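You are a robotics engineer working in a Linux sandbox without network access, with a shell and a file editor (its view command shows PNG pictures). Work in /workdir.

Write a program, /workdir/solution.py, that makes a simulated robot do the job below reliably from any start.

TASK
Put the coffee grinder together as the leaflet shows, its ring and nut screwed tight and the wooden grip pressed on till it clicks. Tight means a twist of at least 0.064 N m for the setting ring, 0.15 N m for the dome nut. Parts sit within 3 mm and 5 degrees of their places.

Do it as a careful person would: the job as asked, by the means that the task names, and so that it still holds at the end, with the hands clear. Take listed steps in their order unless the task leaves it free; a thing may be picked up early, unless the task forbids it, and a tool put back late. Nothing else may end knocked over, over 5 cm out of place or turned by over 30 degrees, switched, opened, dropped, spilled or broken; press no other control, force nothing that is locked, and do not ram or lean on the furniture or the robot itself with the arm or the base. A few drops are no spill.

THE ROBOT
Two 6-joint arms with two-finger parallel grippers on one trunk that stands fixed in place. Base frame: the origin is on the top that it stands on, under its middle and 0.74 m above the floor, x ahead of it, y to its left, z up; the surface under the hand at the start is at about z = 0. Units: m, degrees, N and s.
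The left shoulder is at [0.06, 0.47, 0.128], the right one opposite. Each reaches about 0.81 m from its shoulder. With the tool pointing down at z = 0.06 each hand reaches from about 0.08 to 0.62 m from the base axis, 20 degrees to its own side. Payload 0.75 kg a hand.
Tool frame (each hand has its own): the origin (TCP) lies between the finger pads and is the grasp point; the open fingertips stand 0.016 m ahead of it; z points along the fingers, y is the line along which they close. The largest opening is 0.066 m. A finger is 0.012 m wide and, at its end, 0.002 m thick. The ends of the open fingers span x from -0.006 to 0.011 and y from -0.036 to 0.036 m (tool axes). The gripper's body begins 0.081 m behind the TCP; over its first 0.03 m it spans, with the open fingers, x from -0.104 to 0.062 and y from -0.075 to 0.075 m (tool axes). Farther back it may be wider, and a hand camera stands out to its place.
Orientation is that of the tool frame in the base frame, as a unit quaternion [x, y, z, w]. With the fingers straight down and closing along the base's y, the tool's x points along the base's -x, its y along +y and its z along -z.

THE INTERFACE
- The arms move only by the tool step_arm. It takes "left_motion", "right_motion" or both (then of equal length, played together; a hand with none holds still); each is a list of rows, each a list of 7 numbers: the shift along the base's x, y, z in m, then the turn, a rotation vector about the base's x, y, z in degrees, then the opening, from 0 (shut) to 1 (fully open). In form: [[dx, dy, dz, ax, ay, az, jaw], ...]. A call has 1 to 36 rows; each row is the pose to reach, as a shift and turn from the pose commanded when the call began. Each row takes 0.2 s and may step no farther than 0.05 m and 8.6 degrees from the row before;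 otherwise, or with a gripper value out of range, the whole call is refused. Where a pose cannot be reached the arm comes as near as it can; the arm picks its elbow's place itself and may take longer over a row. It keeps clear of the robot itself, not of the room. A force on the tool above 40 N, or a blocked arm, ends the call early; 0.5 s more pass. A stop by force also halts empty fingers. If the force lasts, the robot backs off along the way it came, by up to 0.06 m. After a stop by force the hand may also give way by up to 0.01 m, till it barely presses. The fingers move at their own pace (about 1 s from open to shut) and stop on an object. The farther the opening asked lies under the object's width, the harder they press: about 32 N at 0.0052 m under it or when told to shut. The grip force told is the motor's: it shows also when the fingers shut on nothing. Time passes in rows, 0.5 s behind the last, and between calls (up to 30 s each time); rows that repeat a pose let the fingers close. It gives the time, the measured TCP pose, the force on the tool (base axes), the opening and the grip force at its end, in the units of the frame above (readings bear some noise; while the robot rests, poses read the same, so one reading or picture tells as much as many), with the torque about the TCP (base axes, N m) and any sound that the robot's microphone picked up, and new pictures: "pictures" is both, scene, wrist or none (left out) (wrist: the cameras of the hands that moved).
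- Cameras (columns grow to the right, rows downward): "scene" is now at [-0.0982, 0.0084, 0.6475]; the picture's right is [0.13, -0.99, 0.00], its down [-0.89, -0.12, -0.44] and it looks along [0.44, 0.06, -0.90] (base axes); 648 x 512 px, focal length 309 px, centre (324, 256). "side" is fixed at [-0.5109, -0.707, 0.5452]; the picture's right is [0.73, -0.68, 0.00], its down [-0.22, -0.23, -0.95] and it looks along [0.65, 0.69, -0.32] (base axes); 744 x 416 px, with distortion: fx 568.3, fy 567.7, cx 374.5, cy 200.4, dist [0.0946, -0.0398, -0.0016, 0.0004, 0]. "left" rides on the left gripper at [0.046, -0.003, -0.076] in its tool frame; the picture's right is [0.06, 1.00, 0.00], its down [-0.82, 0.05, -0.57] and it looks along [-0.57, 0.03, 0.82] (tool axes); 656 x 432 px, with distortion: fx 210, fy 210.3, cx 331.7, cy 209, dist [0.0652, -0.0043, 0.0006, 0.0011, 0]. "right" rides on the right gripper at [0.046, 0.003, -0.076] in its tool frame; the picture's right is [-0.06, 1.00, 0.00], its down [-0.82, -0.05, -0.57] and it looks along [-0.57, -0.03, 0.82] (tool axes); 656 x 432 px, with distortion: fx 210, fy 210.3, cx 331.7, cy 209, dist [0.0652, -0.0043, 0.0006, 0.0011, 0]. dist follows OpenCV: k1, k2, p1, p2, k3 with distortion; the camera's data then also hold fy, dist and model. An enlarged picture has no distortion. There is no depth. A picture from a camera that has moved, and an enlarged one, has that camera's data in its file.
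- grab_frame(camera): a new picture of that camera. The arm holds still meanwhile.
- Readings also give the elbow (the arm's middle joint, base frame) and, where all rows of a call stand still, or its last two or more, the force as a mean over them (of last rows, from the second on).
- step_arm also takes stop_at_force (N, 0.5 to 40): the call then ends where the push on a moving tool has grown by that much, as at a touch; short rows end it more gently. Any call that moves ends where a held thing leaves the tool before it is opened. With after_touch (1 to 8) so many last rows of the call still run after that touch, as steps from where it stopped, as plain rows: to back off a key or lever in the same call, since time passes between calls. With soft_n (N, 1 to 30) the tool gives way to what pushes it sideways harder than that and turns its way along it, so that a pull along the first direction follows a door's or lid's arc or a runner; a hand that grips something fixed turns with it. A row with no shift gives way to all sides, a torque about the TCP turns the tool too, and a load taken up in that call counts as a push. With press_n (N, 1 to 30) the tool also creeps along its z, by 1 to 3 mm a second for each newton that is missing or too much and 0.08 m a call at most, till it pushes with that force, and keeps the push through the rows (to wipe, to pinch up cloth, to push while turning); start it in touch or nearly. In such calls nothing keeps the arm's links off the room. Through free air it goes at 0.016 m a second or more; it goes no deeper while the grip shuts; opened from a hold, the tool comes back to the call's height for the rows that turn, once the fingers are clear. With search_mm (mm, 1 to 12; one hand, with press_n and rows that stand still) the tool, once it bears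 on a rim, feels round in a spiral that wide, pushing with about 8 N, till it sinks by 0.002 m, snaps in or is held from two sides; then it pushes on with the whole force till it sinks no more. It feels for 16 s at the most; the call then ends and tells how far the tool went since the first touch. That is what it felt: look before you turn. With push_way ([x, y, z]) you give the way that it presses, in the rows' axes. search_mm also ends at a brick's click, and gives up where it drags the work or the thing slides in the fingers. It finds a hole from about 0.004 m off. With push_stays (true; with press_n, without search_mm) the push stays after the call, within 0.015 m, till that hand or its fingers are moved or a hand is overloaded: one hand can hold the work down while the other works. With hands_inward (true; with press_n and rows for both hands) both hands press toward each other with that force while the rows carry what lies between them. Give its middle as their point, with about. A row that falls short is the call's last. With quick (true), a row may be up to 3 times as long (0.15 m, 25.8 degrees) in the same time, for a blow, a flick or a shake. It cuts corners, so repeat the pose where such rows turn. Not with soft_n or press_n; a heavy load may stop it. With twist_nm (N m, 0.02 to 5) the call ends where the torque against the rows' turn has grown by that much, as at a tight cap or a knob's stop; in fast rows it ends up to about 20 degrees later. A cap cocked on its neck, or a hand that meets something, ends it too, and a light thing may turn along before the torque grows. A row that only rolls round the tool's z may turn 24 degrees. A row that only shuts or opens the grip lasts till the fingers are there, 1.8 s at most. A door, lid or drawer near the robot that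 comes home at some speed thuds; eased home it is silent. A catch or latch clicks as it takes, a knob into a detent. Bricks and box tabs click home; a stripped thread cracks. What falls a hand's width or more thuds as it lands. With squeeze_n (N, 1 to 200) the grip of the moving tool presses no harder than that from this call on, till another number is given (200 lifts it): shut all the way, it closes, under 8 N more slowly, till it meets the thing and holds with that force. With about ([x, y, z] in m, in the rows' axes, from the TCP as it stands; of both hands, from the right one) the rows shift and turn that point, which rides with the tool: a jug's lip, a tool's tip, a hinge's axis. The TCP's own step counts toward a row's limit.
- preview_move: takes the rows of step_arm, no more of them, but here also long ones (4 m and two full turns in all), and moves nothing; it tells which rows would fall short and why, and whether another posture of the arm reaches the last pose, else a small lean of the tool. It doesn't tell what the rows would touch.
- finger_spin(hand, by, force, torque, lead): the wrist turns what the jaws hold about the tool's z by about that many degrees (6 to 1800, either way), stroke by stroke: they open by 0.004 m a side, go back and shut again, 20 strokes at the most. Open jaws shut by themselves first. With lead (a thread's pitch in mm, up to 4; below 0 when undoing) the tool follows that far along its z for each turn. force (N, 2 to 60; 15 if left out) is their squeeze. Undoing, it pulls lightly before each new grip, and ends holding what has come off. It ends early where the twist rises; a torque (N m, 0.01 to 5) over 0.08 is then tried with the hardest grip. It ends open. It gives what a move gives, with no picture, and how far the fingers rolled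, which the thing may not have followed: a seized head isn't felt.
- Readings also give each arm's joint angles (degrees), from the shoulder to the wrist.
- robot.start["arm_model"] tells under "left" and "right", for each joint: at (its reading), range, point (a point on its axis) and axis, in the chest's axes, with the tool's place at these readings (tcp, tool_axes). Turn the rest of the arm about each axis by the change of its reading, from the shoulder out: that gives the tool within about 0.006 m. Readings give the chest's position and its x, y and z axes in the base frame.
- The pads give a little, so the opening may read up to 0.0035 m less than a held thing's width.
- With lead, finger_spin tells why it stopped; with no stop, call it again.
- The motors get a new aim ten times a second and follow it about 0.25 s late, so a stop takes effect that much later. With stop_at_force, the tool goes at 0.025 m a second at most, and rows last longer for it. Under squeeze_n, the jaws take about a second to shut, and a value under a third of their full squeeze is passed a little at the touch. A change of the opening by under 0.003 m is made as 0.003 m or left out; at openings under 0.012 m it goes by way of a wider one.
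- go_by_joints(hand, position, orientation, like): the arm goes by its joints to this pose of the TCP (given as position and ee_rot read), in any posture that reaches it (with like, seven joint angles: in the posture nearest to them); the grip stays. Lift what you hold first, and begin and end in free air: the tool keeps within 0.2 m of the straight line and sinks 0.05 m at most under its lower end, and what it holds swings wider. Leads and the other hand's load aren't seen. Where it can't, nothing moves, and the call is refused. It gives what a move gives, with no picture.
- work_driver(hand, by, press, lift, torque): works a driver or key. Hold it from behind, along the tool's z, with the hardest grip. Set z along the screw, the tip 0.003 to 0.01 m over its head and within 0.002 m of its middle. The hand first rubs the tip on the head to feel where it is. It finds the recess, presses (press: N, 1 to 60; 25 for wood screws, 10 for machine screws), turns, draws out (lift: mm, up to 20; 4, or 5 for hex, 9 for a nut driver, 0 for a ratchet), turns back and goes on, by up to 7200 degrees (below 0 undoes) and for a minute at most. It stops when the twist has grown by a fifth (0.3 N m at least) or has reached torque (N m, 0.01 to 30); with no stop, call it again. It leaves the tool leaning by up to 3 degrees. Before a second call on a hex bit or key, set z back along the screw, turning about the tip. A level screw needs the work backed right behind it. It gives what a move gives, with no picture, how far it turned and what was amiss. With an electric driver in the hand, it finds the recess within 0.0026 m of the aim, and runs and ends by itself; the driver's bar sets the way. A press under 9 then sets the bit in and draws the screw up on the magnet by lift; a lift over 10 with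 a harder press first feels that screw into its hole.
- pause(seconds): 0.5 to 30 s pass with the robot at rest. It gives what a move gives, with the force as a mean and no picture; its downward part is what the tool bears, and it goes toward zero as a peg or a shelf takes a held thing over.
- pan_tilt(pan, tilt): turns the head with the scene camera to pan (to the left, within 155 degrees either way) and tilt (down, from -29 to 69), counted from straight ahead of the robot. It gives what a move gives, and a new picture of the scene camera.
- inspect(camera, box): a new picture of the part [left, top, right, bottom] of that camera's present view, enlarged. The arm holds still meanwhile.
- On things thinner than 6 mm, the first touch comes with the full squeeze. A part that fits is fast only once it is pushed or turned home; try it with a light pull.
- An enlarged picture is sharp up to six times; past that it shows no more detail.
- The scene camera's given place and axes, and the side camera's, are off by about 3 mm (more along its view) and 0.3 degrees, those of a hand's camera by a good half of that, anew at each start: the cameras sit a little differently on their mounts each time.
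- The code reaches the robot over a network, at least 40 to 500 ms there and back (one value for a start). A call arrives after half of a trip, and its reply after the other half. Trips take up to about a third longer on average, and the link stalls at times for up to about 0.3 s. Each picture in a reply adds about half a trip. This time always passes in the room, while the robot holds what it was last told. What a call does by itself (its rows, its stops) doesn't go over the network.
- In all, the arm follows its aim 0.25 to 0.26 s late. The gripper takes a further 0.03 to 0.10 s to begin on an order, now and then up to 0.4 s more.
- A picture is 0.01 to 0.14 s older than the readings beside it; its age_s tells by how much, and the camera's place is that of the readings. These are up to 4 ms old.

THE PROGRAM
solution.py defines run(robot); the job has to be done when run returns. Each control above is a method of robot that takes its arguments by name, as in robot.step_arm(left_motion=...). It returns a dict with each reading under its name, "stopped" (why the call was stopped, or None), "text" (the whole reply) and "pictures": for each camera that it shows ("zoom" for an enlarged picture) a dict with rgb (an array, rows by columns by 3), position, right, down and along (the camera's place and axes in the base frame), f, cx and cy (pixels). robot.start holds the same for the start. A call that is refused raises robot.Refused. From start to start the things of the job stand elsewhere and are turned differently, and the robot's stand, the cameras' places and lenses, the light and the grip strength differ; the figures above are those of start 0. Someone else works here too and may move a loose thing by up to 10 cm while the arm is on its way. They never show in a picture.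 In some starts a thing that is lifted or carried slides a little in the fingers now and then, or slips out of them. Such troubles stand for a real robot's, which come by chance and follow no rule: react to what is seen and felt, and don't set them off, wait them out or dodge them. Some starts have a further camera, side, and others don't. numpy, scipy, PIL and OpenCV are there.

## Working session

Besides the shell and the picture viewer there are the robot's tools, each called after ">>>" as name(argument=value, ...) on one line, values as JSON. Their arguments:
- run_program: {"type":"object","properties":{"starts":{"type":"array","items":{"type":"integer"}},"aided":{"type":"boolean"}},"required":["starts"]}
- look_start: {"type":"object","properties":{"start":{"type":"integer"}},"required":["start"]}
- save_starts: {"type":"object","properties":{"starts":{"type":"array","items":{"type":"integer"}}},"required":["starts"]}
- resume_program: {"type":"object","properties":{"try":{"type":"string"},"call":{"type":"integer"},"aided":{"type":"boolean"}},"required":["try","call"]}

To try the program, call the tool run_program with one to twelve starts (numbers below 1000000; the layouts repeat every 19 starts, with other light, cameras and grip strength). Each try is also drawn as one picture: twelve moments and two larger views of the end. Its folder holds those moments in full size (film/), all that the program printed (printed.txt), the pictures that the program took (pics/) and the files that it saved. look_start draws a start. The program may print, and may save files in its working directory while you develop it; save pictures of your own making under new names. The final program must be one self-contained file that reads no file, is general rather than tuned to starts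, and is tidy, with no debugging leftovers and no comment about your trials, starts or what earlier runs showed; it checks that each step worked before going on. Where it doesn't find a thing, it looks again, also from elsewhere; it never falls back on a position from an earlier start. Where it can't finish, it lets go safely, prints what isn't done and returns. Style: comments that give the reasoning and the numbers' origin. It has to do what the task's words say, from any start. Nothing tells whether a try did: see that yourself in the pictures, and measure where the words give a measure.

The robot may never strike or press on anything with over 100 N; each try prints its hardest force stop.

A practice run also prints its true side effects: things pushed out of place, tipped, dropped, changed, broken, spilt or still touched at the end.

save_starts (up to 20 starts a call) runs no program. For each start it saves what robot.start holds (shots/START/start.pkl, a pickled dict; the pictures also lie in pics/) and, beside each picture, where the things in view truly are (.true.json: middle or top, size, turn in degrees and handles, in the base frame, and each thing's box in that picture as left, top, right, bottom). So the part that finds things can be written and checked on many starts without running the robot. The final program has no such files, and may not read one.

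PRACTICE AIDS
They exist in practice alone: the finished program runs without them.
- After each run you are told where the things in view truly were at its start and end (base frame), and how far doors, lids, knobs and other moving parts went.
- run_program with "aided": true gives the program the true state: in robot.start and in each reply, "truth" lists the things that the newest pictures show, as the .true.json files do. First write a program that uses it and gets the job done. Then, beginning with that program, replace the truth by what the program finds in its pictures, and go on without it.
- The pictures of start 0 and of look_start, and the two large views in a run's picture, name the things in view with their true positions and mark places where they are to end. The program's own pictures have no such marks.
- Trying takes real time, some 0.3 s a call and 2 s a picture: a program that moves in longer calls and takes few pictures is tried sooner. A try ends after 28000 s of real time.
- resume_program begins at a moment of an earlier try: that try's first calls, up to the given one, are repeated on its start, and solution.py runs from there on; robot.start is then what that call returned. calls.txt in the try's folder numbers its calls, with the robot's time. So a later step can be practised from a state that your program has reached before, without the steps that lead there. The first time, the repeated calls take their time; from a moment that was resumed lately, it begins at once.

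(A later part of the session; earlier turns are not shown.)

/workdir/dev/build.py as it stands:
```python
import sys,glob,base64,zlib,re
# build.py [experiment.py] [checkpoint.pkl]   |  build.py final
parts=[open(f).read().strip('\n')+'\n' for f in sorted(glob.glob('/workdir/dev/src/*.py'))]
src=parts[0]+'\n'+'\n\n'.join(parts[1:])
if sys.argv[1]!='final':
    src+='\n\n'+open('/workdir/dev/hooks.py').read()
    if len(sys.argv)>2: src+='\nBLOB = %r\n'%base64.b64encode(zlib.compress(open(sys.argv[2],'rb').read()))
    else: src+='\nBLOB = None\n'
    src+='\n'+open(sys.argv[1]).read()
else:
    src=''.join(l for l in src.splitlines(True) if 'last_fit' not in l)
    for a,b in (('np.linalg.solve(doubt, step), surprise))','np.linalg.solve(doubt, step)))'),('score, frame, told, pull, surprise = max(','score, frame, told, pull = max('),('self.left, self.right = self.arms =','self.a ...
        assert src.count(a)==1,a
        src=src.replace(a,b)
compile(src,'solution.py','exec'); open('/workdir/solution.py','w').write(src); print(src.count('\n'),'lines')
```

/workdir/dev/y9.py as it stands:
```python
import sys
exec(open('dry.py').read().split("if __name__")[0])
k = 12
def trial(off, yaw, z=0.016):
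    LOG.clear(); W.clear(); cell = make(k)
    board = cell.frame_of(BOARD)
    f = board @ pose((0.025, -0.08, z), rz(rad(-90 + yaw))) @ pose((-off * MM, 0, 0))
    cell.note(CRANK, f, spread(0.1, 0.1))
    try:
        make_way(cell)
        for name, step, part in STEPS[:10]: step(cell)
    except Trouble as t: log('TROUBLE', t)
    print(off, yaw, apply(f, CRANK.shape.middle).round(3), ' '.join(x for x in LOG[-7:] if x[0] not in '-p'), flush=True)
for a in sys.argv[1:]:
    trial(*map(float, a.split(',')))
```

```bash
cd /workdir/dev; sed -i 's/^for a in sys.argv\[1:\]:/if sys.argv[1] == "old": CRANK.edges = []\nfor a in sys.argv[2:]:/' y9.py
(timeout 280 python3 y9.py old 43,0,0.008 43,0,0.011 43,0,0.0135 > a.txt 2>&1 &) ; timeout 280 python3 y9.py new 43,0,0.008 43,0,0.011 43,0,0.0135 35,0,0.008 50,0,0.008 40,20,0.006; echo OLD; cat a.txt
```

```text
43.0 0.0 [ 0.2 -0.2  0. ] hopper:l0 ring:l15 washer:l45 spacer:l0 crank:r0 ASIDE(0.20,-0.06,180) crank:l15
43.0 0.0 [ 0.2 -0.2  0. ] hopper:l0 ring:l15 washer:l45 spacer:l0 crank:r-30 ASIDE(0.20,-0.04,-150) crank:l15
43.0 0.0 [ 0.2 -0.2  0. ] shaft:r30 spring:l0 hopper:l0 ring:l15 washer:l45 spacer:l0 crank:r30
35.0 0.0 [ 0.2 -0.2  0. ] hopper:l0 ring:l15 washer:l45 spacer:l0 crank:r0 ASIDE(0.12,-0.06,0) crank:l-15
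50.0 0.0 [ 0.2 -0.2  0. ] hopper:l0 ring:l15 washer:l45 spacer:l0 crank:r15 ASIDE(0.20,-0.08,150) crank:l15
40.0 20.0 [ 0.2 -0.2  0. ] hopper:l0 ring:l15 washer:l45 spacer:l0 crank:r0 ASIDE(0.20,-0.06,180) crank:l15
OLD
43.0 0.0 [ 0.2 -0.2  0. ] shaft:r30 spring:l0 hopper:l0 ring:l15 washer:l45 spacer:l0 TROUBLE neither hand can move the crank
43.0 0.0 [ 0.2 -0.2  0. ] hopper:l0 ring:l15 washer:l45 spacer:l0 crank:r-30 ASIDE(0.20,-0.04,-150) crank:l15
43.0 0.0 [ 0.2 -0.2  0. ] shaft:r30 spring:l0 hopper:l0 ring:l15 washer:l45 spacer:l0 crank:r30
```

```bash
cd /workdir/dev; python3 build.py final; cd ..; diff solution.py dev/final_c.py; cp solution.py dev/final_d.py; python3 -c "import solution" && (cd dev; python3 unused.py | grep -v undefined); md5sum solution.py
```

```text
2674 lines
511,512c511
<              (40, 0, 3), 11, (0, 180), repeats=1, seat=169.3, tilts=(90, -90, 116, -116),
<              edges=[((x, 0, 3), 11, (0, 180)) for x in (22, 60)])  # its middle may lie on a rail or beside a peg of the board
---
>              (40, 0, 3), 11, (0, 180), repeats=1, seat=169.3, tilts=(90, -90, 116, -116))
unused top []
3f048a72a033559d48dbcfdf37f8afd8  solution.py
```

>>> run_program(starts=[221,223,224,225,226,227,228,229,230,231,232,233])

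```text
start 221: the program ran to its end; ended at 1306 s after 710 calls; force stops 0; side effects: none; picture: runs/041_start221/film.png
truly, at the start (base frame, m): grinder body middle [0.201, 0.162, 0.049], turned -178.0 degrees; grounds drawer middle [0.259, 0.314, 0.02], turned -78.0 degrees; ring burr middle [0.122, 0.301, 0.012], turned 161.0 degrees; burr shaft middle [0.39, -0.246, 0.075], turned -112.0 degrees; spring middle [0.465, 0.072, 0.012], turned -82.0 degrees; copper hopper middle [0.275, 0.48, 0.03], turned 152.0 degrees; star washer middle [0.355, -0.172, 0.02], turned -112.0 degrees; spacer middle [0.347, 0.178, 0.007], turned 36.0 degrees; crank middle [0.228, -0.183, 0.029], turned 159.0 degrees; setting ring middle [0.528, 0.098, 0.007], turned -164.0 degrees; dome nut middle [0.3, 0.03, 0.01], turned 135.0 degrees; wooden grip middle [0.424, 0.299, 0.018], turned 5.0 degrees; parts board middle [0.325, -0.193, 0.015], turned -112.0 degrees; leaf pane middle [0.335, -0.407, 0.046], turned -90.0 degrees; blue pane middle [0.25, -0.407, 0.046], turned -90.0 degrees; amber pane middle [0.42, -0.407, 0.046], turned -90.0 degrees
truly, at the end (base frame, m): grinder body middle [0.22, 0.128, 0.049], turned -178.0 degrees; grounds drawer middle [0.22, 0.147, 0.032], turned -178.0 degrees; ring burr middle [0.22, 0.128, 0.087], turned -178.0 degrees; burr shaft middle [0.22, 0.128, 0.121], turned -178.0 degrees; spring middle [0.219, 0.128, 0.11], turned -84.0 degrees; copper hopper middle [0.22, 0.128, 0.119], turned -178.0 degrees; star washer middle [0.22, 0.128, 0.154], turned -88.0 degrees; spacer middle [0.219, 0.128, 0.163], turned -27.0 degrees; crank middle [0.177, 0.125, 0.182], turned -176.0 degrees; setting ring middle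 [0.22, 0.128, 0.146], turned 124.0 degrees; dome nut middle [0.219, 0.128, 0.187], turned -86.0 degrees; wooden grip middle [0.134, 0.122, 0.195], turned -80.0 degrees; tulip pane middle [0.25, -0.493, 0.046], turned -90.0 degrees; amber pane middle [0.335, -0.493, 0.046], turned -90.0 degrees; blue pane middle [0.42, -0.493, 0.046], turned -90.0 degrees; blue pane middle [0.25, -0.407, 0.046], turned -90.0 degrees
truly, parts that move: hall door handle turns from 0 (shut) to 40 (open) degrees: -0 at the start, -0 to -0 on the way, -0 at the end
The grinder is put together.

start 223: the program ran to its end; ended at 1681 s after 874 calls; force stops 0; side effects: none; picture: runs/041_start223/film.png
truly, at the start (base frame, m): grinder body middle [0.177, 0.096, 0.049], turned 118.0 degrees; grounds drawer middle [0.361, 0.22, 0.02], turned 172.0 degrees; ring burr middle [0.236, 0.24, 0.012], turned 137.0 degrees; burr shaft middle [0.349, -0.156, 0.075], turned -87.0 degrees; spring middle [0.292, -0.017, 0.012], turned 65.0 degrees; copper hopper middle [0.233, 0.549, 0.03], turned -11.0 degrees; star washer middle [0.286, -0.105, 0.02], turned -87.0 degrees; spacer middle [0.464, 0.022, 0.007], turned -60.0 degrees; crank middle [0.212, -0.25, 0.013], turned -91.0 degrees; setting ring middle [0.328, 0.109, 0.007], turned -67.0 degrees; dome nut middle [0.444, 0.145, 0.01], turned -35.0 degrees; wooden grip middle [0.449, 0.089, 0.018], turned -52.0 degrees; parts board middle [0.268, -0.136, 0.015], turned -87.0 degrees; leaf pane middle [0.335, -0.357, 0.046], turned -90.0 degrees; blue pane middle [0.25, -0.357, 0.046], turned -90.0 degrees; amber pane middle [0.42, -0.357, 0.046], turned -90.0 degrees
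truly, at the end (base frame, m): grinder body middle [0.214, 0.074, 0.049], turned 118.0 degrees; grounds drawer middle [0.23, 0.083, 0.032], turned 118.0 degrees; ring burr middle [0.214, 0.075, 0.087], turned 118.0 degrees; burr shaft middle [0.214, 0.074, 0.121], turned -68.0 degrees; spring middle [0.214, 0.073, 0.11], turned -118.0 degrees; copper hopper middle [0.214, 0.074, 0.119], turned -61.0 degrees; star washer middle [0.214, 0.074, 0.154], turned -107.0 degrees; spacer middle [0.214, 0.074, 0.163], turned -96.0 degrees; crank middle [0.193, 0.111, 0.182], turned 120.0 degrees; setting ring middle [0.214, 0.074, 0.146], turned 170.0 degrees; dome nut middle [0.214, 0.074, 0.187], turned 151.0 degrees; wooden grip middle [0.171, 0.148, 0.196], turned 126.0 degrees; tulip pane middle [0.25, -0.443, 0.046], turned -90.0 degrees; amber pane middle [0.335, -0.443, 0.046], turned -90.0 degrees; blue pane middle [0.42, -0.443, 0.046], turned -90.0 degrees; blue pane middle [0.25, -0.357, 0.046], turned -90.0 degrees
truly, parts that move: hall door handle turns from 0 (shut) to 40 (open) degrees: -0 at the start, -0 to -0 on the way, -0 at the end
Trouble: the right hand does not reach there.
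Trouble: the right hand does not reach there.
Trouble: the right hand does not reach there.
Trouble: the burr shaft did not stay where it was put.
Trouble: the right hand cannot go straight there.
Trouble: the crank is not seen on the shaft.
The grinder is put together.

start 224: the program ran to its end; ended at 1367 s after 763 calls; force stops 0; side effects: none; picture: runs/041_start224/film.png
truly, at the start (base frame, m): grinder body middle [0.195, 0.21, 0.049], turned 178.0 degrees; grounds drawer middle [0.342, 0.472, 0.02], turned -93.0 degrees; ring burr middle [0.196, 0.342, 0.012], turned -95.0 degrees; burr shaft middle [0.294, -0.197, 0.075], turned -111.0 degrees; spring middle [0.157, 0.073, 0.012], turned 178.0 degrees; copper hopper middle [0.336, 0.251, 0.03], turned 118.0 degrees; star washer middle [0.257, -0.125, 0.02], turned -111.0 degrees; spacer middle [0.42, 0.081, 0.007], turned 174.0 degrees; crank middle [0.132, -0.065, 0.02], turned 144.0 degrees; setting ring middle [0.233, 0.096, 0.007], turned -78.0 degrees; dome nut middle [0.222, -0.007, 0.01], turned -102.0 degrees; wooden grip middle [0.339, 0.023, 0.018], turned 32.0 degrees; parts board middle [0.228, -0.146, 0.015], turned -111.0 degrees; grinder leaflet middle [0.536, 0.345, 0.133], turned -91.0 degrees; leaf pane middle [0.285, -0.357, 0.046], turned -90.0 degrees; blue pane middle [0.2, -0.357, 0.046], turned -90.0 degrees
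truly, at the end (base frame, m): grinder body middle [0.219, 0.068, 0.049], turned 179.0 degrees; grounds drawer middle [0.219, 0.087, 0.032], turned 179.0 degrees; ring burr middle [0.219, 0.068, 0.087], turned 179.0 degrees; burr shaft middle [0.218, 0.068, 0.121], turned 172.0 degrees; spring middle [0.218, 0.068, 0.11], turned -112.0 degrees; copper hopper middle [0.219, 0.068, 0.119], turned 179.0 degrees; star washer middle [0.219, 0.068, 0.154], turned -45.0 degrees; spacer middle [0.219, 0.068, 0.163], turned -112.0 degrees; crank middle [0.176, 0.069, 0.182], turned 179.0 degrees; setting ring middle [0.219, 0.068, 0.146], turned -154.0 degrees; dome nut middle [0.218, 0.068, 0.187], turned 134.0 degrees; wooden grip middle [0.133, 0.069, 0.196], turned -9.0 degrees; tulip pane middle [0.2, -0.443, 0.046], turned -90.0 degrees; amber pane middle [0.285, -0.443, 0.046], turned -90.0 degrees; blue pane middle [0.37, -0.443, 0.046], turned -90.0 degrees; pane rack middle [0.285, -0.4, 0.01], turned -90.0 degrees
Trouble: the grinder body is not where it was.
The grinder is put together.

start 225: the program ran to its end; ended at 1362 s after 700 calls; force stops 0; side effects: none; picture: runs/041_start225/film.png
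truly, at the start (base frame, m): grinder body middle [0.201, -0.012, 0.049], turned 126.0 degrees; grounds drawer middle [0.361, 0.254, 0.02], turned -6.0 degrees; ring burr middle [0.144, 0.231, 0.012], turned 45.0 degrees; burr shaft middle [0.511, -0.099, 0.075], turned -62.0 degrees; spring middle [0.353, -0.353, 0.012], turned 171.0 degrees; copper hopper middle [0.403, 0.083, 0.03], turned 58.0 degrees; star washer middle [0.433, -0.079, 0.02], turned -62.0 degrees; spacer middle [0.424, -0.326, 0.007], turned 47.0 degrees; crank middle [0.332, -0.229, 0.017], turned 88.0 degrees; setting ring middle [0.239, 0.181, 0.007], turned 14.0 degrees; dome nut middle [0.477, -0.278, 0.01], turned 26.0 degrees; wooden grip middle [0.192, -0.266, 0.018], turned -45.0 degrees; parts board middle [0.429, -0.115, 0.015], turned -62.0 degrees; grinder leaflet middle [0.596, 0.244, 0.133], turned -88.0 degrees; leaf pane middle [0.335, -0.507, 0.046], turned -90.0 degrees; blue pane middle [0.25, -0.507, 0.046], turned -90.0 degrees
truly, at the end (base frame, m): grinder body middle [0.213, -0.065, 0.049], turned 125.0 degrees; grounds drawer middle [0.228, -0.054, 0.032], turned 125.0 degrees; ring burr middle [0.214, -0.065, 0.087], turned 126.0 degrees; burr shaft middle [0.213, -0.064, 0.121], turned 27.0 degrees; spring middle [0.213, -0.065, 0.11], turned -73.0 degrees; copper hopper middle [0.213, -0.064, 0.119], turned 125.0 degrees; star washer middle [0.213, -0.064, 0.154], turned -55.0 degrees; spacer middle [0.213, -0.064, 0.163], turned -23.0 degrees; crank middle [0.188, -0.029, 0.182], turned 125.0 degrees; setting ring middle [0.213, -0.064, 0.146], turned -27.0 degrees; dome nut middle [0.212, -0.063, 0.188], turned -162.0 degrees; wooden grip middle [0.163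, 0.006, 0.195], turned 44.0 degrees; tulip pane middle [0.25, -0.593, 0.046], turned -90.0 degrees; amber pane middle [0.335, -0.593, 0.046], turned -90.0 degrees; blue pane middle [0.25, -0.507, 0.046], turned -90.0 degrees; leaf pane middle [0.335, -0.507, 0.046], turned -90.0 degrees
truly, parts that move: hall door turns from 0 (shut) to 100 (open) degrees: 69 at the start, 69 to 69 on the way, 69 at the end; hall door handle turns from 0 (shut) to 40 (open) degrees: -0 at the start, -0 to -0 on the way, -0 at the end
Trouble: the grounds drawer is not where it was.
The grinder is put together.

start 226: the program ran to its end; ended at 1534 s after 771 calls; force stops 0; side effects: none; picture: runs/041_start226/film.png
truly, at the start (base frame, m): grinder body middle [0.396, 0.332, 0.049], turned -29.0 degrees; grounds drawer middle [0.203, 0.425, 0.02], turned -10.0 degrees; ring burr middle [0.2, 0.148, 0.012], turned -75.0 degrees; burr shaft middle [0.368, -0.195, 0.075], turned -112.0 degrees; spring middle [0.33, 0.024, 0.012], turned -45.0 degrees; copper hopper middle [0.349, 0.144, 0.03], turned -3.0 degrees; star washer middle [0.334, -0.121, 0.02], turned -112.0 degrees; spacer middle [0.356, -0.024, 0.007], turned -92.0 degrees; crank middle [0.283, -0.222, 0.013], turned 173.0 degrees; setting ring middle [0.201, 0.068, 0.007], turned 66.0 degrees; dome nut middle [0.385, 0.018, 0.01], turned 3.0 degrees; wooden grip middle [0.514, 0.137, 0.018], turned -50.0 degrees; parts board middle [0.304, -0.141, 0.015], turned -112.0 degrees; grinder leaflet middle [0.597, 0.393, 0.133], turned -89.0 degrees; leaf pane middle [0.335, -0.407, 0.046], turned -90.0 degrees; amber pane middle [0.42, -0.407, 0.046], turned -90.0 degrees
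truly, at the end (base frame, m): grinder body middle [0.231, 0.129, 0.049], turned -150.0 degrees; grounds drawer middle [0.221, 0.145, 0.032], turned -150.0 degrees; ring burr middle [0.231, 0.129, 0.087], turned 30.0 degrees; burr shaft middle [0.23, 0.128, 0.121], turned -153.0 degrees; spring middle [0.23, 0.128, 0.11], turned -133.0 degrees; copper hopper middle [0.231, 0.128, 0.119], turned 30.0 degrees; star washer middle [0.231, 0.128, 0.154], turned 165.0 degrees; spacer middle [0.231, 0.128, 0.163], turned -122.0 degrees; crank middle [0.194, 0.106, 0.182], turned -149.0 degrees; setting ring middle [0.231, 0.128, 0.146], turned 54.0 degrees; dome nut middle [0.23, 0.128, 0.187], turned -149.0 degrees; wooden grip middle [0.156, 0.084, 0.195], turned 46.0 degrees; tulip pane middle [0.25, -0.493, 0.046], turned -90.0 degrees; amber pane middle [0.335, -0.493, 0.046], turned -90.0 degrees; blue pane middle [0.42, -0.493, 0.046], turned -90.0 degrees; blue pane middle [0.25, -0.407, 0.046], turned -90.0 degrees
truly, parts that move: hall door handle turns from 0 (shut) to 40 (open) degrees: -0 at the start, -0 to -0 on the way, -0 at the end
Trouble: the setting ring is not where it was.
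The grinder is put together.

start 227: the program ran to its end; ended at 1253 s after 675 calls; force stops 0; side effects: none; picture: runs/041_start227/film.png
truly, at the start (base frame, m): grinder body middle [0.314, 0.076, 0.049], turned 34.0 degrees; grounds drawer middle [0.039, 0.228, 0.02], turned 49.0 degrees; ring burr middle [0.305, 0.225, 0.012], turned -68.0 degrees; burr shaft middle [0.338, -0.29, 0.075], turned -119.0 degrees; spring middle [0.401, -0.069, 0.012], turned 59.0 degrees; copper hopper middle [0.34, 0.394, 0.03], turned -168.0 degrees; star washer middle [0.312, -0.212, 0.02], turned -119.0 degrees; spacer middle [0.454, -0.052, 0.007], turned -15.0 degrees; crank middle [0.259, -0.159, 0.021], turned -138.0 degrees; setting ring middle [0.187, 0.231, 0.007], turned -118.0 degrees; dome nut middle [0.121, -0.085, 0.01], turned -70.0 degrees; wooden grip middle [0.158, 0.024, 0.018], turned -140.0 degrees; parts board middle [0.28, -0.229, 0.015], turned -119.0 degrees; amber pane middle [0.37, -0.457, 0.046], turned -90.0 degrees; leaf pane middle [0.285, -0.457, 0.046], turned -90.0 degrees; grinder leaflet middle [0.547, 0.26, 0.133], turned -90.0 degrees
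truly, at the end (base frame, m): grinder body middle [0.303, 0.053, 0.049], turned -148.0 degrees; grounds drawer middle [0.294, 0.068, 0.032], turned -149.0 degrees; ring burr middle [0.304, 0.053, 0.087], turned -148.0 degrees; burr shaft middle [0.303, 0.052, 0.121], turned -155.0 degrees; spring middle [0.303, 0.053, 0.11], turned 20.0 degrees; copper hopper middle [0.303, 0.052, 0.119], turned -148.0 degrees; star washer middle [0.303, 0.052, 0.154], turned -148.0 degrees; spacer middle [0.303, 0.052, 0.163], turned -4.0 degrees; crank middle [0.267, 0.029, 0.182], turned -148.0 degrees; setting ring middle [0.303, 0.052, 0.146], turned -114.0 degrees; dome nut middle [0.303, 0.051, 0.187], turned 122.0 degrees; wooden grip middle [0.23, 0.006, 0.195], turned -155.0 degrees; tulip pane middle [0.2, -0.543, 0.046], turned -90.0 degrees; amber pane middle [0.285, -0.543, 0.046], turned -90.0 degrees; blue pane middle [0.37, -0.543, 0.046], turned -90.0 degrees; blue pane middle [0.2, -0.457, 0.046], turned -90.0 degrees
truly, parts that move: hall door handle turns from 0 (shut) to 40 (open) degrees: -0 at the start, -0 to -0 on the way, -0 at the end
The grinder is put together.

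start 228: the program ran to its end; ended at 1448 s after 778 calls; force stops 0; side effects: none; picture: runs/041_start228/film.png
truly, at the start (base frame, m): grinder body middle [0.351, 0.108, 0.049], turned -63.0 degrees; grounds drawer middle [0.215, 0.287, 0.02], turned 30.0 degrees; ring burr middle [0.082, 0.331, 0.012], turned -63.0 degrees; burr shaft middle [0.332, -0.161, 0.075], turned -104.0 degrees; spring middle [0.458, -0.105, 0.012], turned 55.0 degrees; copper hopper middle [0.408, 0.33, 0.03], turned -23.0 degrees; star washer middle [0.287, -0.093, 0.02], turned -104.0 degrees; spacer middle [0.526, 0.054, 0.007], turned -111.0 degrees; crank middle [0.15, -0.034, 0.013], turned -118.0 degrees; setting ring middle [0.411, 0.229, 0.007], turned 106.0 degrees; dome nut middle [0.22, 0.182, 0.01], turned 87.0 degrees; wooden grip middle [0.179, 0.1, 0.018], turned 140.0 degrees; parts board middle [0.26, -0.118, 0.015], turned -104.0 degrees; grinder leaflet middle [0.593, 0.327, 0.133], turned -88.0 degrees; blue pane middle [0.25, -0.407, 0.046], turned -90.0 degrees; leaf pane middle [0.335, -0.407, 0.046], turned -90.0 degrees
truly, at the end (base frame, m): grinder body middle [0.316, 0.07, 0.049], turned 176.0 degrees; grounds drawer middle [0.317, 0.088, 0.032], turned 176.0 degrees; ring burr middle [0.316, 0.07, 0.087], turned 177.0 degrees; burr shaft middle [0.315, 0.07, 0.121], turned 169.0 degrees; spring middle [0.316, 0.069, 0.11], turned -27.0 degrees; copper hopper middle [0.316, 0.07, 0.119], turned -4.0 degrees; star washer middle [0.316, 0.07, 0.154], turned -48.0 degrees; spacer middle [0.315, 0.07, 0.163], turned -164.0 degrees; crank middle [0.273, 0.072, 0.182], turned 176.0 degrees; setting ring middle [0.316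, 0.07, 0.146], turned 180.0 degrees; dome nut middle [0.315, 0.069, 0.187], turned -49.0 degrees; wooden grip middle [0.23, 0.075, 0.195], turned 67.0 degrees; tulip pane middle [0.25, -0.493, 0.046], turned -90.0 degrees; amber pane middle [0.335, -0.493, 0.046], turned -90.0 degrees; blue pane middle [0.42, -0.493, 0.046], turned -90.0 degrees; blue pane middle [0.25, -0.407, 0.046], turned -90.0 degrees
truly, parts that move: hall door handle turns from 0 (shut) to 40 (open) degrees: -0 at the start, -0 to -0 on the way, -0 at the end
Trouble: the grounds drawer is not where it was.
Trouble: the ring burr has slipped out of the fingers.
The grinder is put together.

start 229: the program ran to its end; ended at 1528 s after 716 calls; force stops 0; side effects: none; picture: runs/041_start229/film.png
truly, at the start (base frame, m): grinder body middle [0.327, 0.189, 0.049], turned 117.0 degrees; grounds drawer middle [0.121, 0.075, 0.02], turned -103.0 degrees; ring burr middle [0.229, 0.522, 0.012], turned -5.0 degrees; burr shaft middle [0.422, -0.164, 0.075], turned -88.0 degrees; spring middle [0.492, -0.149, 0.012], turned 31.0 degrees; copper hopper middle [0.409, 0.399, 0.03], turned -21.0 degrees; star washer middle [0.36, -0.112, 0.02], turned -88.0 degrees; spacer middle [0.465, 0.231, 0.007], turned -154.0 degrees; crank middle [0.305, -0.219, 0.013], turned 11.0 degrees; setting ring middle [0.182, -0.012, 0.007], turned 6.0 degrees; dome nut middle [0.464, 0.005, 0.01], turned -117.0 degrees; wooden grip middle [0.432, 0.07, 0.018], turned 54.0 degrees; parts board middle [0.341, -0.142, 0.015], turned -88.0 degrees; leaf pane middle [0.335, -0.407, 0.046], turned -90.0 degrees; blue pane middle [0.25, -0.407, 0.046], turned -90.0 degrees; amber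 pane middle [0.42, -0.407, 0.046], turned -90.0 degrees
truly, at the end (base frame, m): grinder body middle [0.285, 0.07, 0.049], turned 136.0 degrees; grounds drawer middle [0.298, 0.083, 0.032], turned 136.0 degrees; ring burr middle [0.285, 0.07, 0.087], turned -44.0 degrees; burr shaft middle [0.285, 0.07, 0.121], turned 134.0 degrees; spring middle [0.285, 0.071, 0.11], turned -58.0 degrees; copper hopper middle [0.285, 0.07, 0.119], turned -44.0 degrees; star washer middle [0.285, 0.07, 0.154], turned -89.0 degrees; spacer middle [0.285, 0.07, 0.163], turned 10.0 degrees; crank middle [0.254, 0.1, 0.182], turned 137.0 degrees; setting ring middle [0.285, 0.07, 0.146], turned -19.0 degrees; dome nut middle [0.285, 0.071, 0.187], turned 2.0 degrees; wooden grip middle [0.223, 0.129, 0.195], turned -34.0 degrees; tulip pane middle [0.25, -0.493, 0.046], turned -90.0 degrees; amber pane middle [0.335, -0.493, 0.046], turned -90.0 degrees; blue pane middle [0.42, -0.493, 0.046], turned -90.0 degrees; blue pane middle [0.25, -0.407, 0.046], turned -90.0 degrees
truly, parts that move: hall door handle turns from 0 (shut) to 40 (open) degrees: -0 at the start, -0 to -0 on the way, -0 at the end
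The grinder is put together.

start 230: the program ran to its end; ended at 1386 s after 699 calls; force stops 0; side effects: none; picture: runs/041_start230/film.png
truly, at the start (base frame, m): grinder body middle [0.285, 0.039, 0.049], turned -51.0 degrees; grounds drawer middle [0.173, 0.339, 0.02], turned 84.0 degrees; ring burr middle [0.135, 0.228, 0.012], turned -114.0 degrees; burr shaft middle [0.34, -0.168, 0.075], turned -92.0 degrees; spring middle [0.117, -0.134, 0.012], turned 17.0 degrees; copper hopper middle [0.317, 0.341, 0.03], turned -46.0 degrees; star washer middle [0.283, -0.111, 0.02], turned -92.0 degrees; spacer middle [0.402, 0.051, 0.007], turned -140.0 degrees; crank middle [0.464, -0.191, 0.013], turned 113.0 degrees; setting ring middle [0.055, -0.103, 0.007], turned -17.0 degrees; dome nut middle [0.352, -0.26, 0.01], turned 24.0 degrees; wooden grip middle [0.134, -0.015, 0.018], turned 153.0 degrees; amber pane middle [0.37, -0.457, 0.046], turned -90.0 degrees; blue pane middle [0.37, -0.543, 0.046], turned -90.0 degrees; window leaflet middle [0.559, -0.49, 0.133], turned -90.0 degrees; leaf pane middle [0.285, -0.457, 0.046], turned -90.0 degrees
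truly, at the end (base frame, m): grinder body middle [0.277, 0.05, 0.049], turned -151.0 degrees; grounds drawer middle [0.268, 0.066, 0.032], turned -151.0 degrees; ring burr middle [0.277, 0.049, 0.087], turned -151.0 degrees; burr shaft middle [0.277, 0.049, 0.121], turned -158.0 degrees; spring middle [0.277, 0.049, 0.11], turned -162.0 degrees; copper hopper middle [0.278, 0.049, 0.119], turned 29.0 degrees; star washer middle [0.278, 0.049, 0.154], turned -106.0 degrees; spacer middle [0.278, 0.049, 0.163], turned -138.0 degrees; crank middle [0.241, 0.028, 0.182], turned -151.0 degrees; setting ring middle [0.278, 0.049, 0.146], turned -75.0 degrees; dome nut middle [0.277, 0.049, 0.187], turned -106.0 degrees; wooden grip middle [0.203, 0.007, 0.196], turned -44.0 degrees; tulip pane middle [0.2, -0.543, 0.046], turned -90.0 degrees; amber pane middle [0.285, -0.543, 0.046], turned -90.0 degrees; blue pane middle [0.37, -0.543, 0.046], turned -90.0 degrees; blue pane middle [0.2, -0.457, 0.046], turned -90.0 degrees
truly, parts that move: hall door handle turns from 0 (shut) to 40 (open) degrees: -0 at the start, -0 to -0 on the way, -0 at the end
The grinder is put together.

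start 231: the program ran to its end; ended at 1937 s after 911 calls; force stops 0; side effects: none; picture: runs/041_start231/film.png
truly, at the start (base frame, m): grinder body middle [0.216, 0.126, 0.049], turned -86.0 degrees; grounds drawer middle [0.154, 0.274, 0.02], turned -70.0 degrees; ring burr middle [0.019, 0.301, 0.012], turned -138.0 degrees; burr shaft middle [0.243, -0.251, 0.075], turned -96.0 degrees; spring middle [0.358, -0.155, 0.012], turned 144.0 degrees; copper hopper middle [0.353, 0.216, 0.03], turned 6.0 degrees; star washer middle [0.189, -0.19, 0.02], turned -96.0 degrees; spacer middle [0.08, 0.033, 0.007], turned -161.0 degrees; crank middle [0.461, -0.201, 0.013], turned 4.0 degrees; setting ring middle [0.341, 0.044, 0.007], turned 52.0 degrees; dome nut middle [0.129, 0.003, 0.01], turned -83.0 degrees; wooden grip middle [0.254, -0.027, 0.018], turned 82.0 degrees; parts board middle [0.166, -0.217, 0.015], turned -96.0 degrees; grinder leaflet middle [0.559, 0.29, 0.133], turned -90.0 degrees; leaf pane middle [0.285, -0.457, 0.046], turned -90.0 degrees; amber pane middle [0.37, -0.457, 0.046], turned -90.0 degrees
truly, at the end (base frame, m): grinder body middle [0.224, 0.104, 0.049], turned -172.0 degrees; grounds drawer middle [0.222, 0.123, 0.032], turned -172.0 degrees; ring burr middle [0.224, 0.104, 0.087], turned -172.0 degrees; burr shaft middle [0.224, 0.104, 0.121], turned -179.0 degrees; spring middle [0.224, 0.104, 0.11], turned 74.0 degrees; copper hopper middle [0.224, 0.104, 0.119], turned -172.0 degrees; star washer middle [0.224, 0.104, 0.154], turned -128.0 degrees; spacer middle [0.224, 0.104, 0.163], turned 103.0 degrees; crank middle [0.182, 0.097, 0.182], turned -171.0 degrees; setting ring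 middle [0.224, 0.104, 0.146], turned 103.0 degrees; dome nut middle [0.224, 0.104, 0.187], turned 54.0 degrees; wooden grip middle [0.139, 0.091, 0.196], turned -53.0 degrees; tulip pane middle [0.2, -0.543, 0.046], turned -90.0 degrees; amber pane middle [0.285, -0.543, 0.046], turned -90.0 degrees; blue pane middle [0.37, -0.543, 0.046], turned -90.0 degrees; blue pane middle [0.2, -0.457, 0.046], turned -90.0 degrees
truly, parts that move: hall door handle turns from 0 (shut) to 40 (open) degrees: -0 at the start, -0 to -0 on the way, -0 at the end
Trouble: the setting ring has slipped out of the fingers.
Trouble: the right hand cannot go straight there.
Trouble: the crank has slipped out of the fingers.
The grinder is put together.

start 232: the program ran to its end; ended at 1891 s after 829 calls; force stops 0; side effects: none; picture: runs/041_start232/film.png
truly, at the start (base frame, m): grinder body middle [0.366, 0.14, 0.049], turned -82.0 degrees; grounds drawer middle [0.238, 0.354, 0.02], turned 108.0 degrees; ring burr middle [0.234, 0.466, 0.012], turned 167.0 degrees; burr shaft middle [0.366, -0.239, 0.075], turned -115.0 degrees; spring middle [0.414, 0.034, 0.012], turned 124.0 degrees; copper hopper middle [0.415, 0.359, 0.03], turned -146.0 degrees; star washer middle [0.335, -0.164, 0.02], turned -115.0 degrees; spacer middle [0.221, 0.071, 0.007], turned 37.0 degrees; crank middle [0.214, 0.006, 0.013], turned -169.0 degrees; setting ring middle [0.191, 0.172, 0.007], turned 123.0 degrees; dome nut middle [0.474, 0.056, 0.01], turned -1.0 degrees; wooden grip middle [0.476, -0.05, 0.018], turned 4.0 degrees; parts board middle [0.304, -0.182, 0.015], turned -115.0 degrees; leaf pane middle [0.335, -0.407, 0.046], turned -90.0 degrees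; grinder leaflet middle [0.603, 0.331, 0.133], turned -92.0 degrees; amber pane middle [0.42, -0.407, 0.046], turned -90.0 degrees
truly, at the end (base frame, m): grinder body middle [0.287, 0.05, 0.049], turned -165.0 degrees; grounds drawer middle [0.282, 0.068, 0.032], turned -165.0 degrees; ring burr middle [0.286, 0.05, 0.087], turned -165.0 degrees; burr shaft middle [0.287, 0.05, 0.121], turned -172.0 degrees; spring middle [0.288, 0.049, 0.11], turned -5.0 degrees; copper hopper middle [0.287, 0.05, 0.119], turned 15.0 degrees; star washer middle [0.287, 0.05, 0.154], turned -74.0 degrees; spacer middle [0.287, 0.049, 0.163], turned 97.0 degrees; crank middle [0.246, 0.038, 0.182], turned -165.0 degrees; setting ring middle [0.287, 0.05, 0.146], turned 157.0 degrees; dome nut middle [0.286, 0.049, 0.187], turned 150.0 degrees; wooden grip middle [0.204, 0.027, 0.195], turned -52.0 degrees; tulip pane middle [0.25, -0.493, 0.046], turned -90.0 degrees; amber pane middle [0.335, -0.493, 0.046], turned -90.0 degrees; blue pane middle [0.42, -0.493, 0.046], turned -90.0 degrees; blue pane middle [0.25, -0.407, 0.046], turned -90.0 degrees
Trouble: the crank is not where it was.
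The grinder is put together.

start 233: the program ran to its end; ended at 1259 s after 690 calls; force stops 0; side effects: none; picture: runs/041_start233/film.png
truly, at the start (base frame, m): grinder body middle [0.315, 0.028, 0.049], turned -7.0 degrees; grounds drawer middle [0.255, 0.175, 0.02], turned -109.0 degrees; ring burr middle [0.201, 0.527, 0.012], turned 38.0 degrees; burr shaft middle [0.359, -0.152, 0.075], turned -84.0 degrees; spring middle [0.175, -0.125, 0.02], turned -174.0 degrees; copper hopper middle [0.326, 0.373, 0.03], turned -89.0 degrees; star washer middle [0.293, -0.105, 0.02], turned -84.0 degrees; spacer middle [0.127, -0.091, 0.007], turned -171.0 degrees; crank middle [0.452, -0.084, 0.013], turned 146.0 degrees; setting ring middle [0.481, 0.003, 0.007], turned 92.0 degrees; dome nut middle [0.148, 0.205, 0.01], turned -3.0 degrees; wooden grip middle [0.063, 0.095, 0.018], turned -81.0 degrees; parts board middle [0.277, -0.137, 0.015], turned -84.0 degrees; grinder leaflet middle [0.527, 0.25, 0.133], turned -92.0 degrees; leaf pane middle [0.285, -0.407, 0.046], turned -90.0 degrees; amber pane middle [0.37, -0.407, 0.046], turned -90.0 degrees
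truly, at the end (base frame, m): grinder body middle [0.234, 0.027, 0.049], turned 154.0 degrees; grounds drawer middle [0.243, 0.044, 0.032], turned 154.0 degrees; ring burr middle [0.234, 0.027, 0.087], turned -26.0 degrees; burr shaft middle [0.234, 0.028, 0.121], turned 147.0 degrees; spring middle [0.233, 0.027, 0.11], turned 35.0 degrees; copper hopper middle [0.234, 0.027, 0.119], turned -26.0 degrees; star washer middle [0.234, 0.027, 0.154], turned -71.0 degrees; spacer middle [0.234, 0.028, 0.163], turned 120.0 degrees; crank middle [0.196, 0.047, 0.182], turned 153.0 degrees; setting ring middle [0.234, 0.027, 0.146], turned 140.0 degrees; dome nut middle [0.234, 0.028, 0.187], turned 153.0 degrees; wooden grip middle [0.158, 0.066, 0.196], turned -132.0 degrees; tulip pane middle [0.2, -0.493, 0.046], turned -90.0 degrees; amber pane middle [0.285, -0.493, 0.046], turned -90.0 degrees; blue pane middle [0.37, -0.493, 0.046], turned -90.0 degrees; blue pane middle [0.2, -0.407, 0.046], turned -90.0 degrees
truly, parts that move: hall door handle turns from 0 (shut) to 40 (open) degrees: -0 at the start, -0 to -0 on the way, -0 at the end
The grinder is put together.
```

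View /workdir/runs/041_start223/film.png

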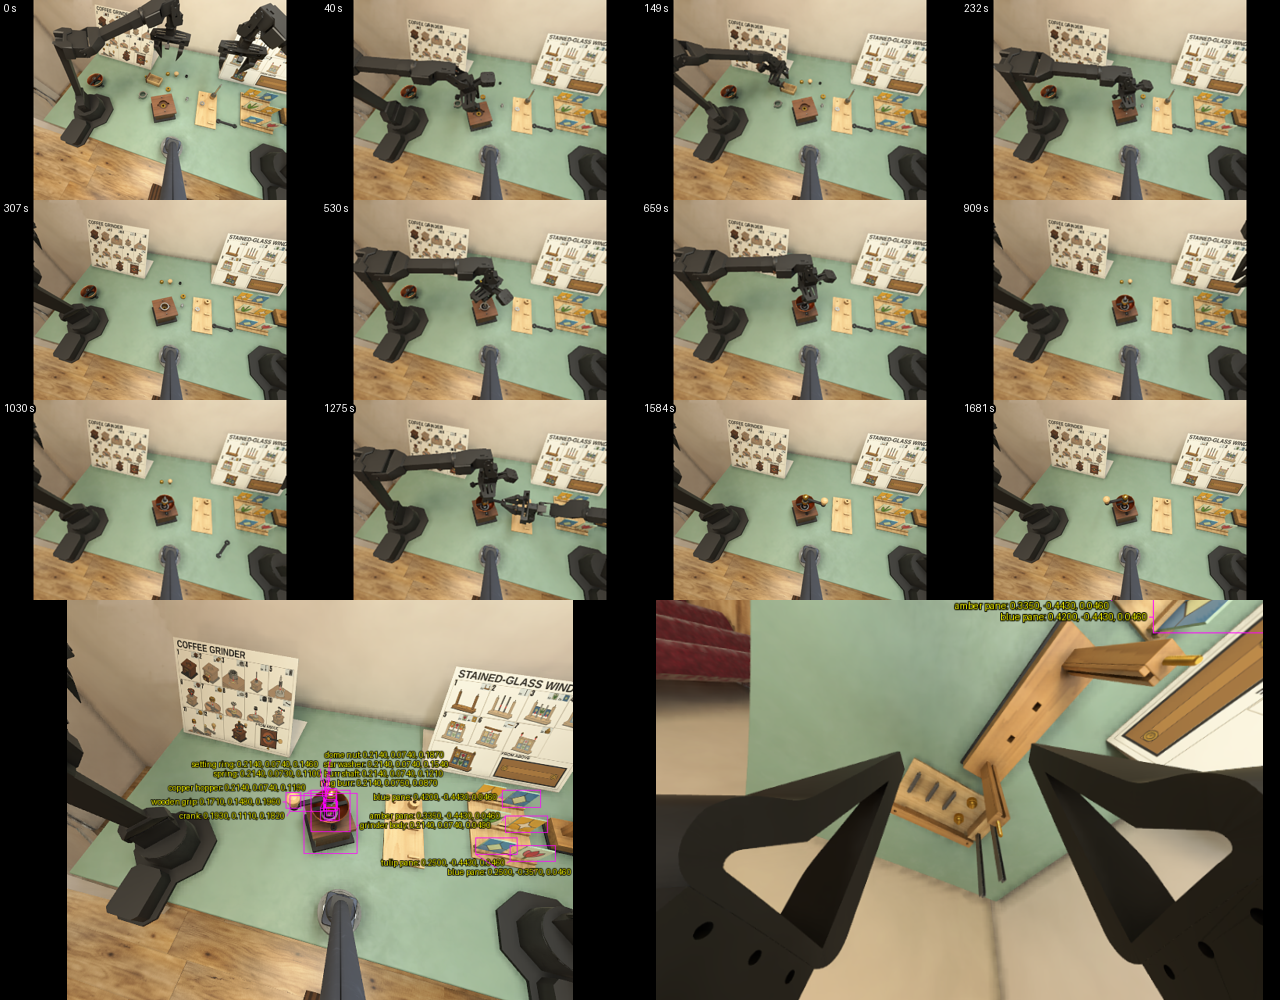

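View /workdir/runs/041_start231/film.png

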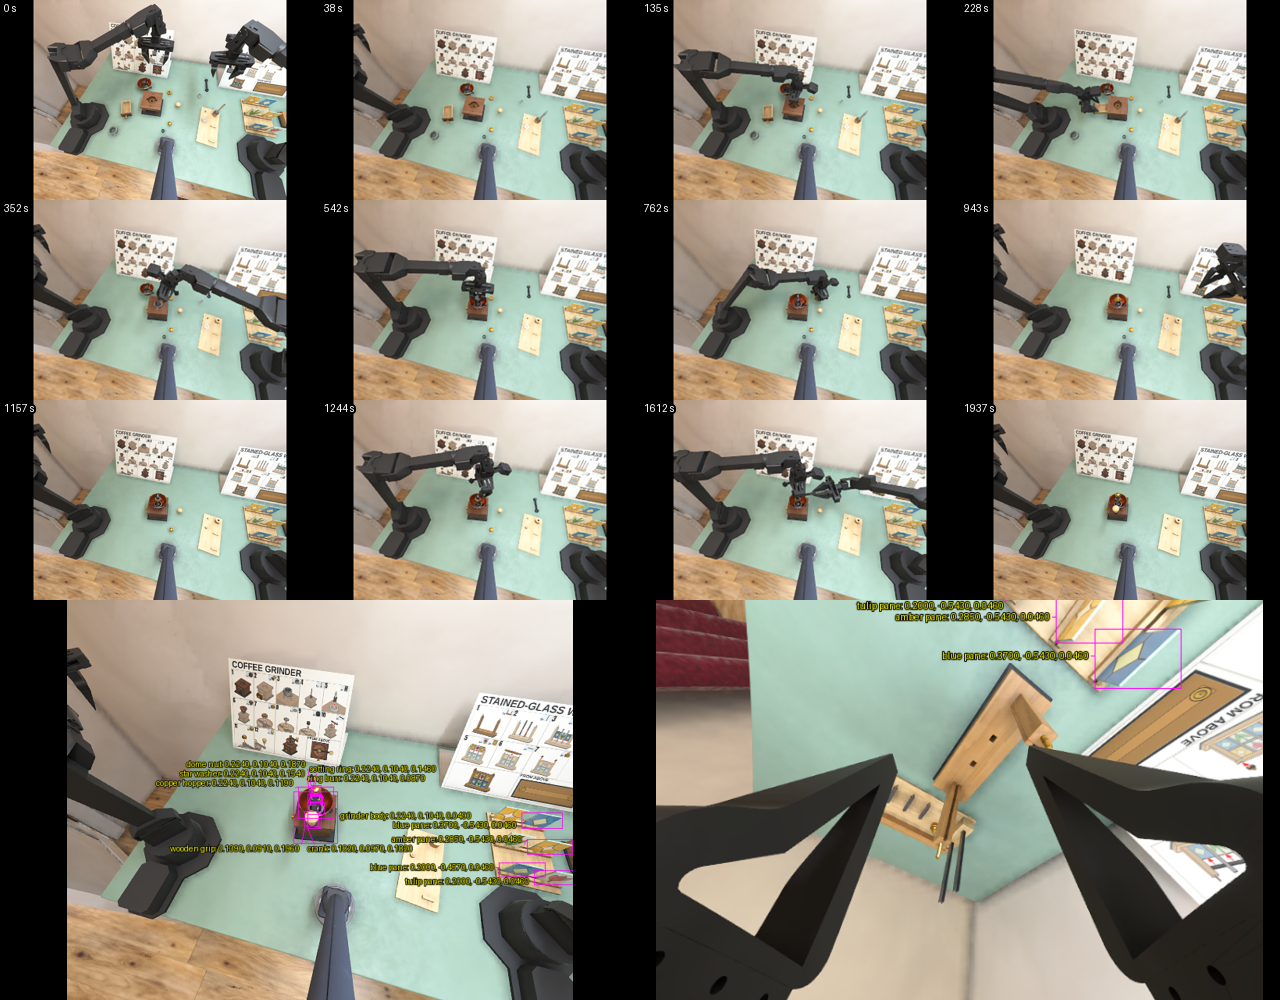

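```bash
cd /workdir; md5sum solution.py runs/041_start223/solution.py; python3 - <<'E'
import cv2, numpy as np, glob, os
fs=sorted(glob.glob('runs/041_start223/pics/*_zoom.png'), key=lambda f:int(os.path.basename(f).split('_')[0]))
fs=[f for f in fs if 190<=int(os.path.basename(f).split('_')[0])<=340]
fs=fs[::max(1,len(fs)//40+ (len(fs)%40>0))][:40]
ims=[]
for f in fs:
    im=cv2.imread(f); s=min(200/im.shape[1],160/im.shape[0]); im=cv2.resize(im,None,fx=s,fy=s,interpolation=cv2.INTER_AREA)
    c=np.zeros((160,200,3),np.uint8); c[:im.shape[0],:im.shape[1]]=im[:160,:200]; cv2.putText(c,os.path.basename(f)[:3],(5,15),0,0.5,(0,255,255),1); ims.append(c)
while len(ims)<40: ims.append(np.zeros((160,200,3),np.uint8))
cv2.imwrite('pics/g223.png',np.vstack([np.hstack(ims[i:i+8]) for i in range(0,40,8)]))
E
```

```text
3f048a72a033559d48dbcfdf37f8afd8  solution.py
3f048a72a033559d48dbcfdf37f8afd8  runs/041_start223/solution.py
```

View /workdir/pics/g223.png

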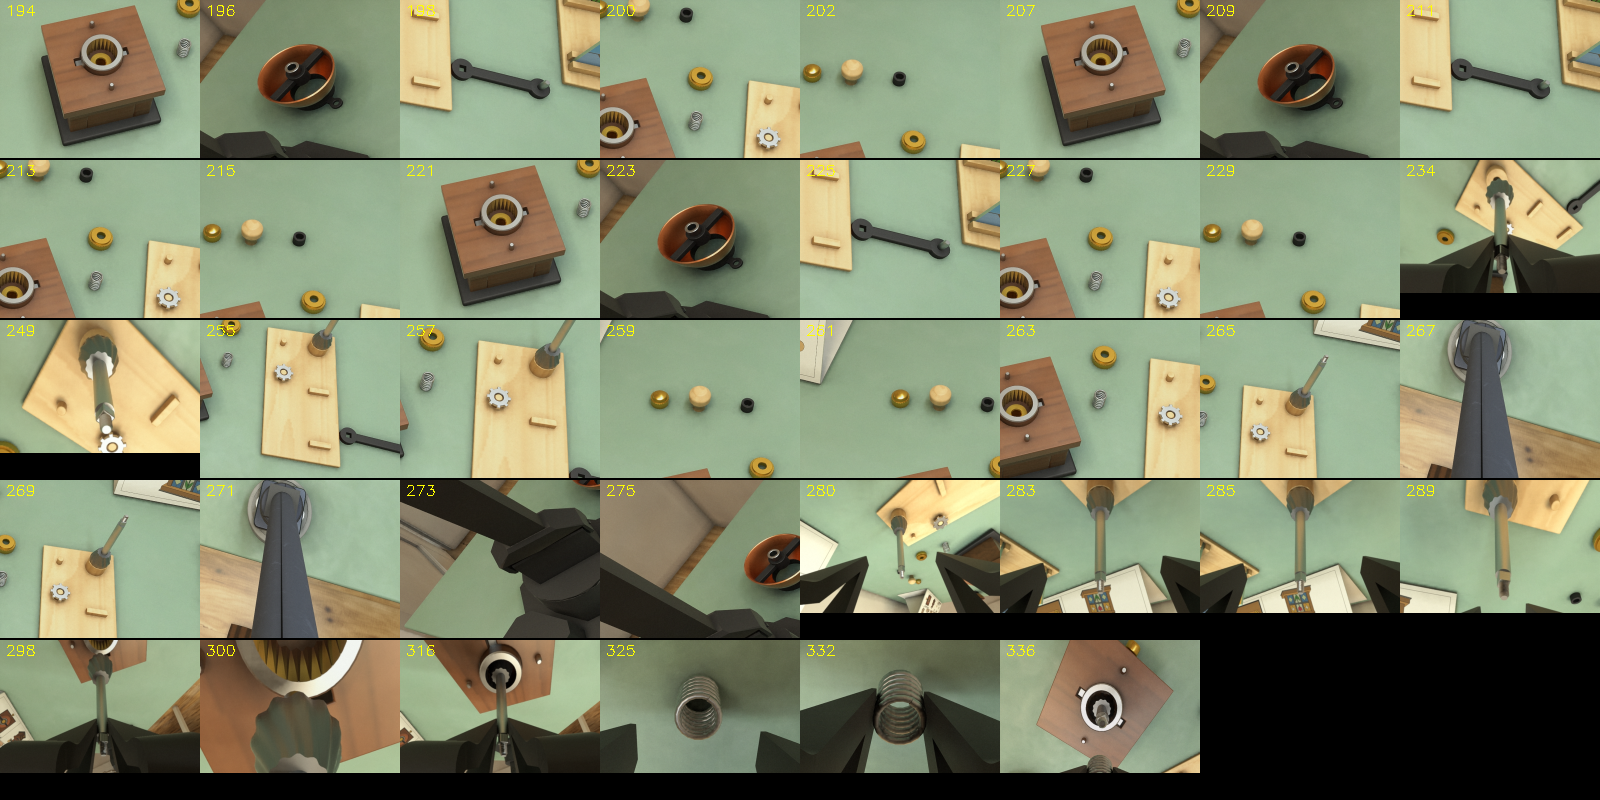

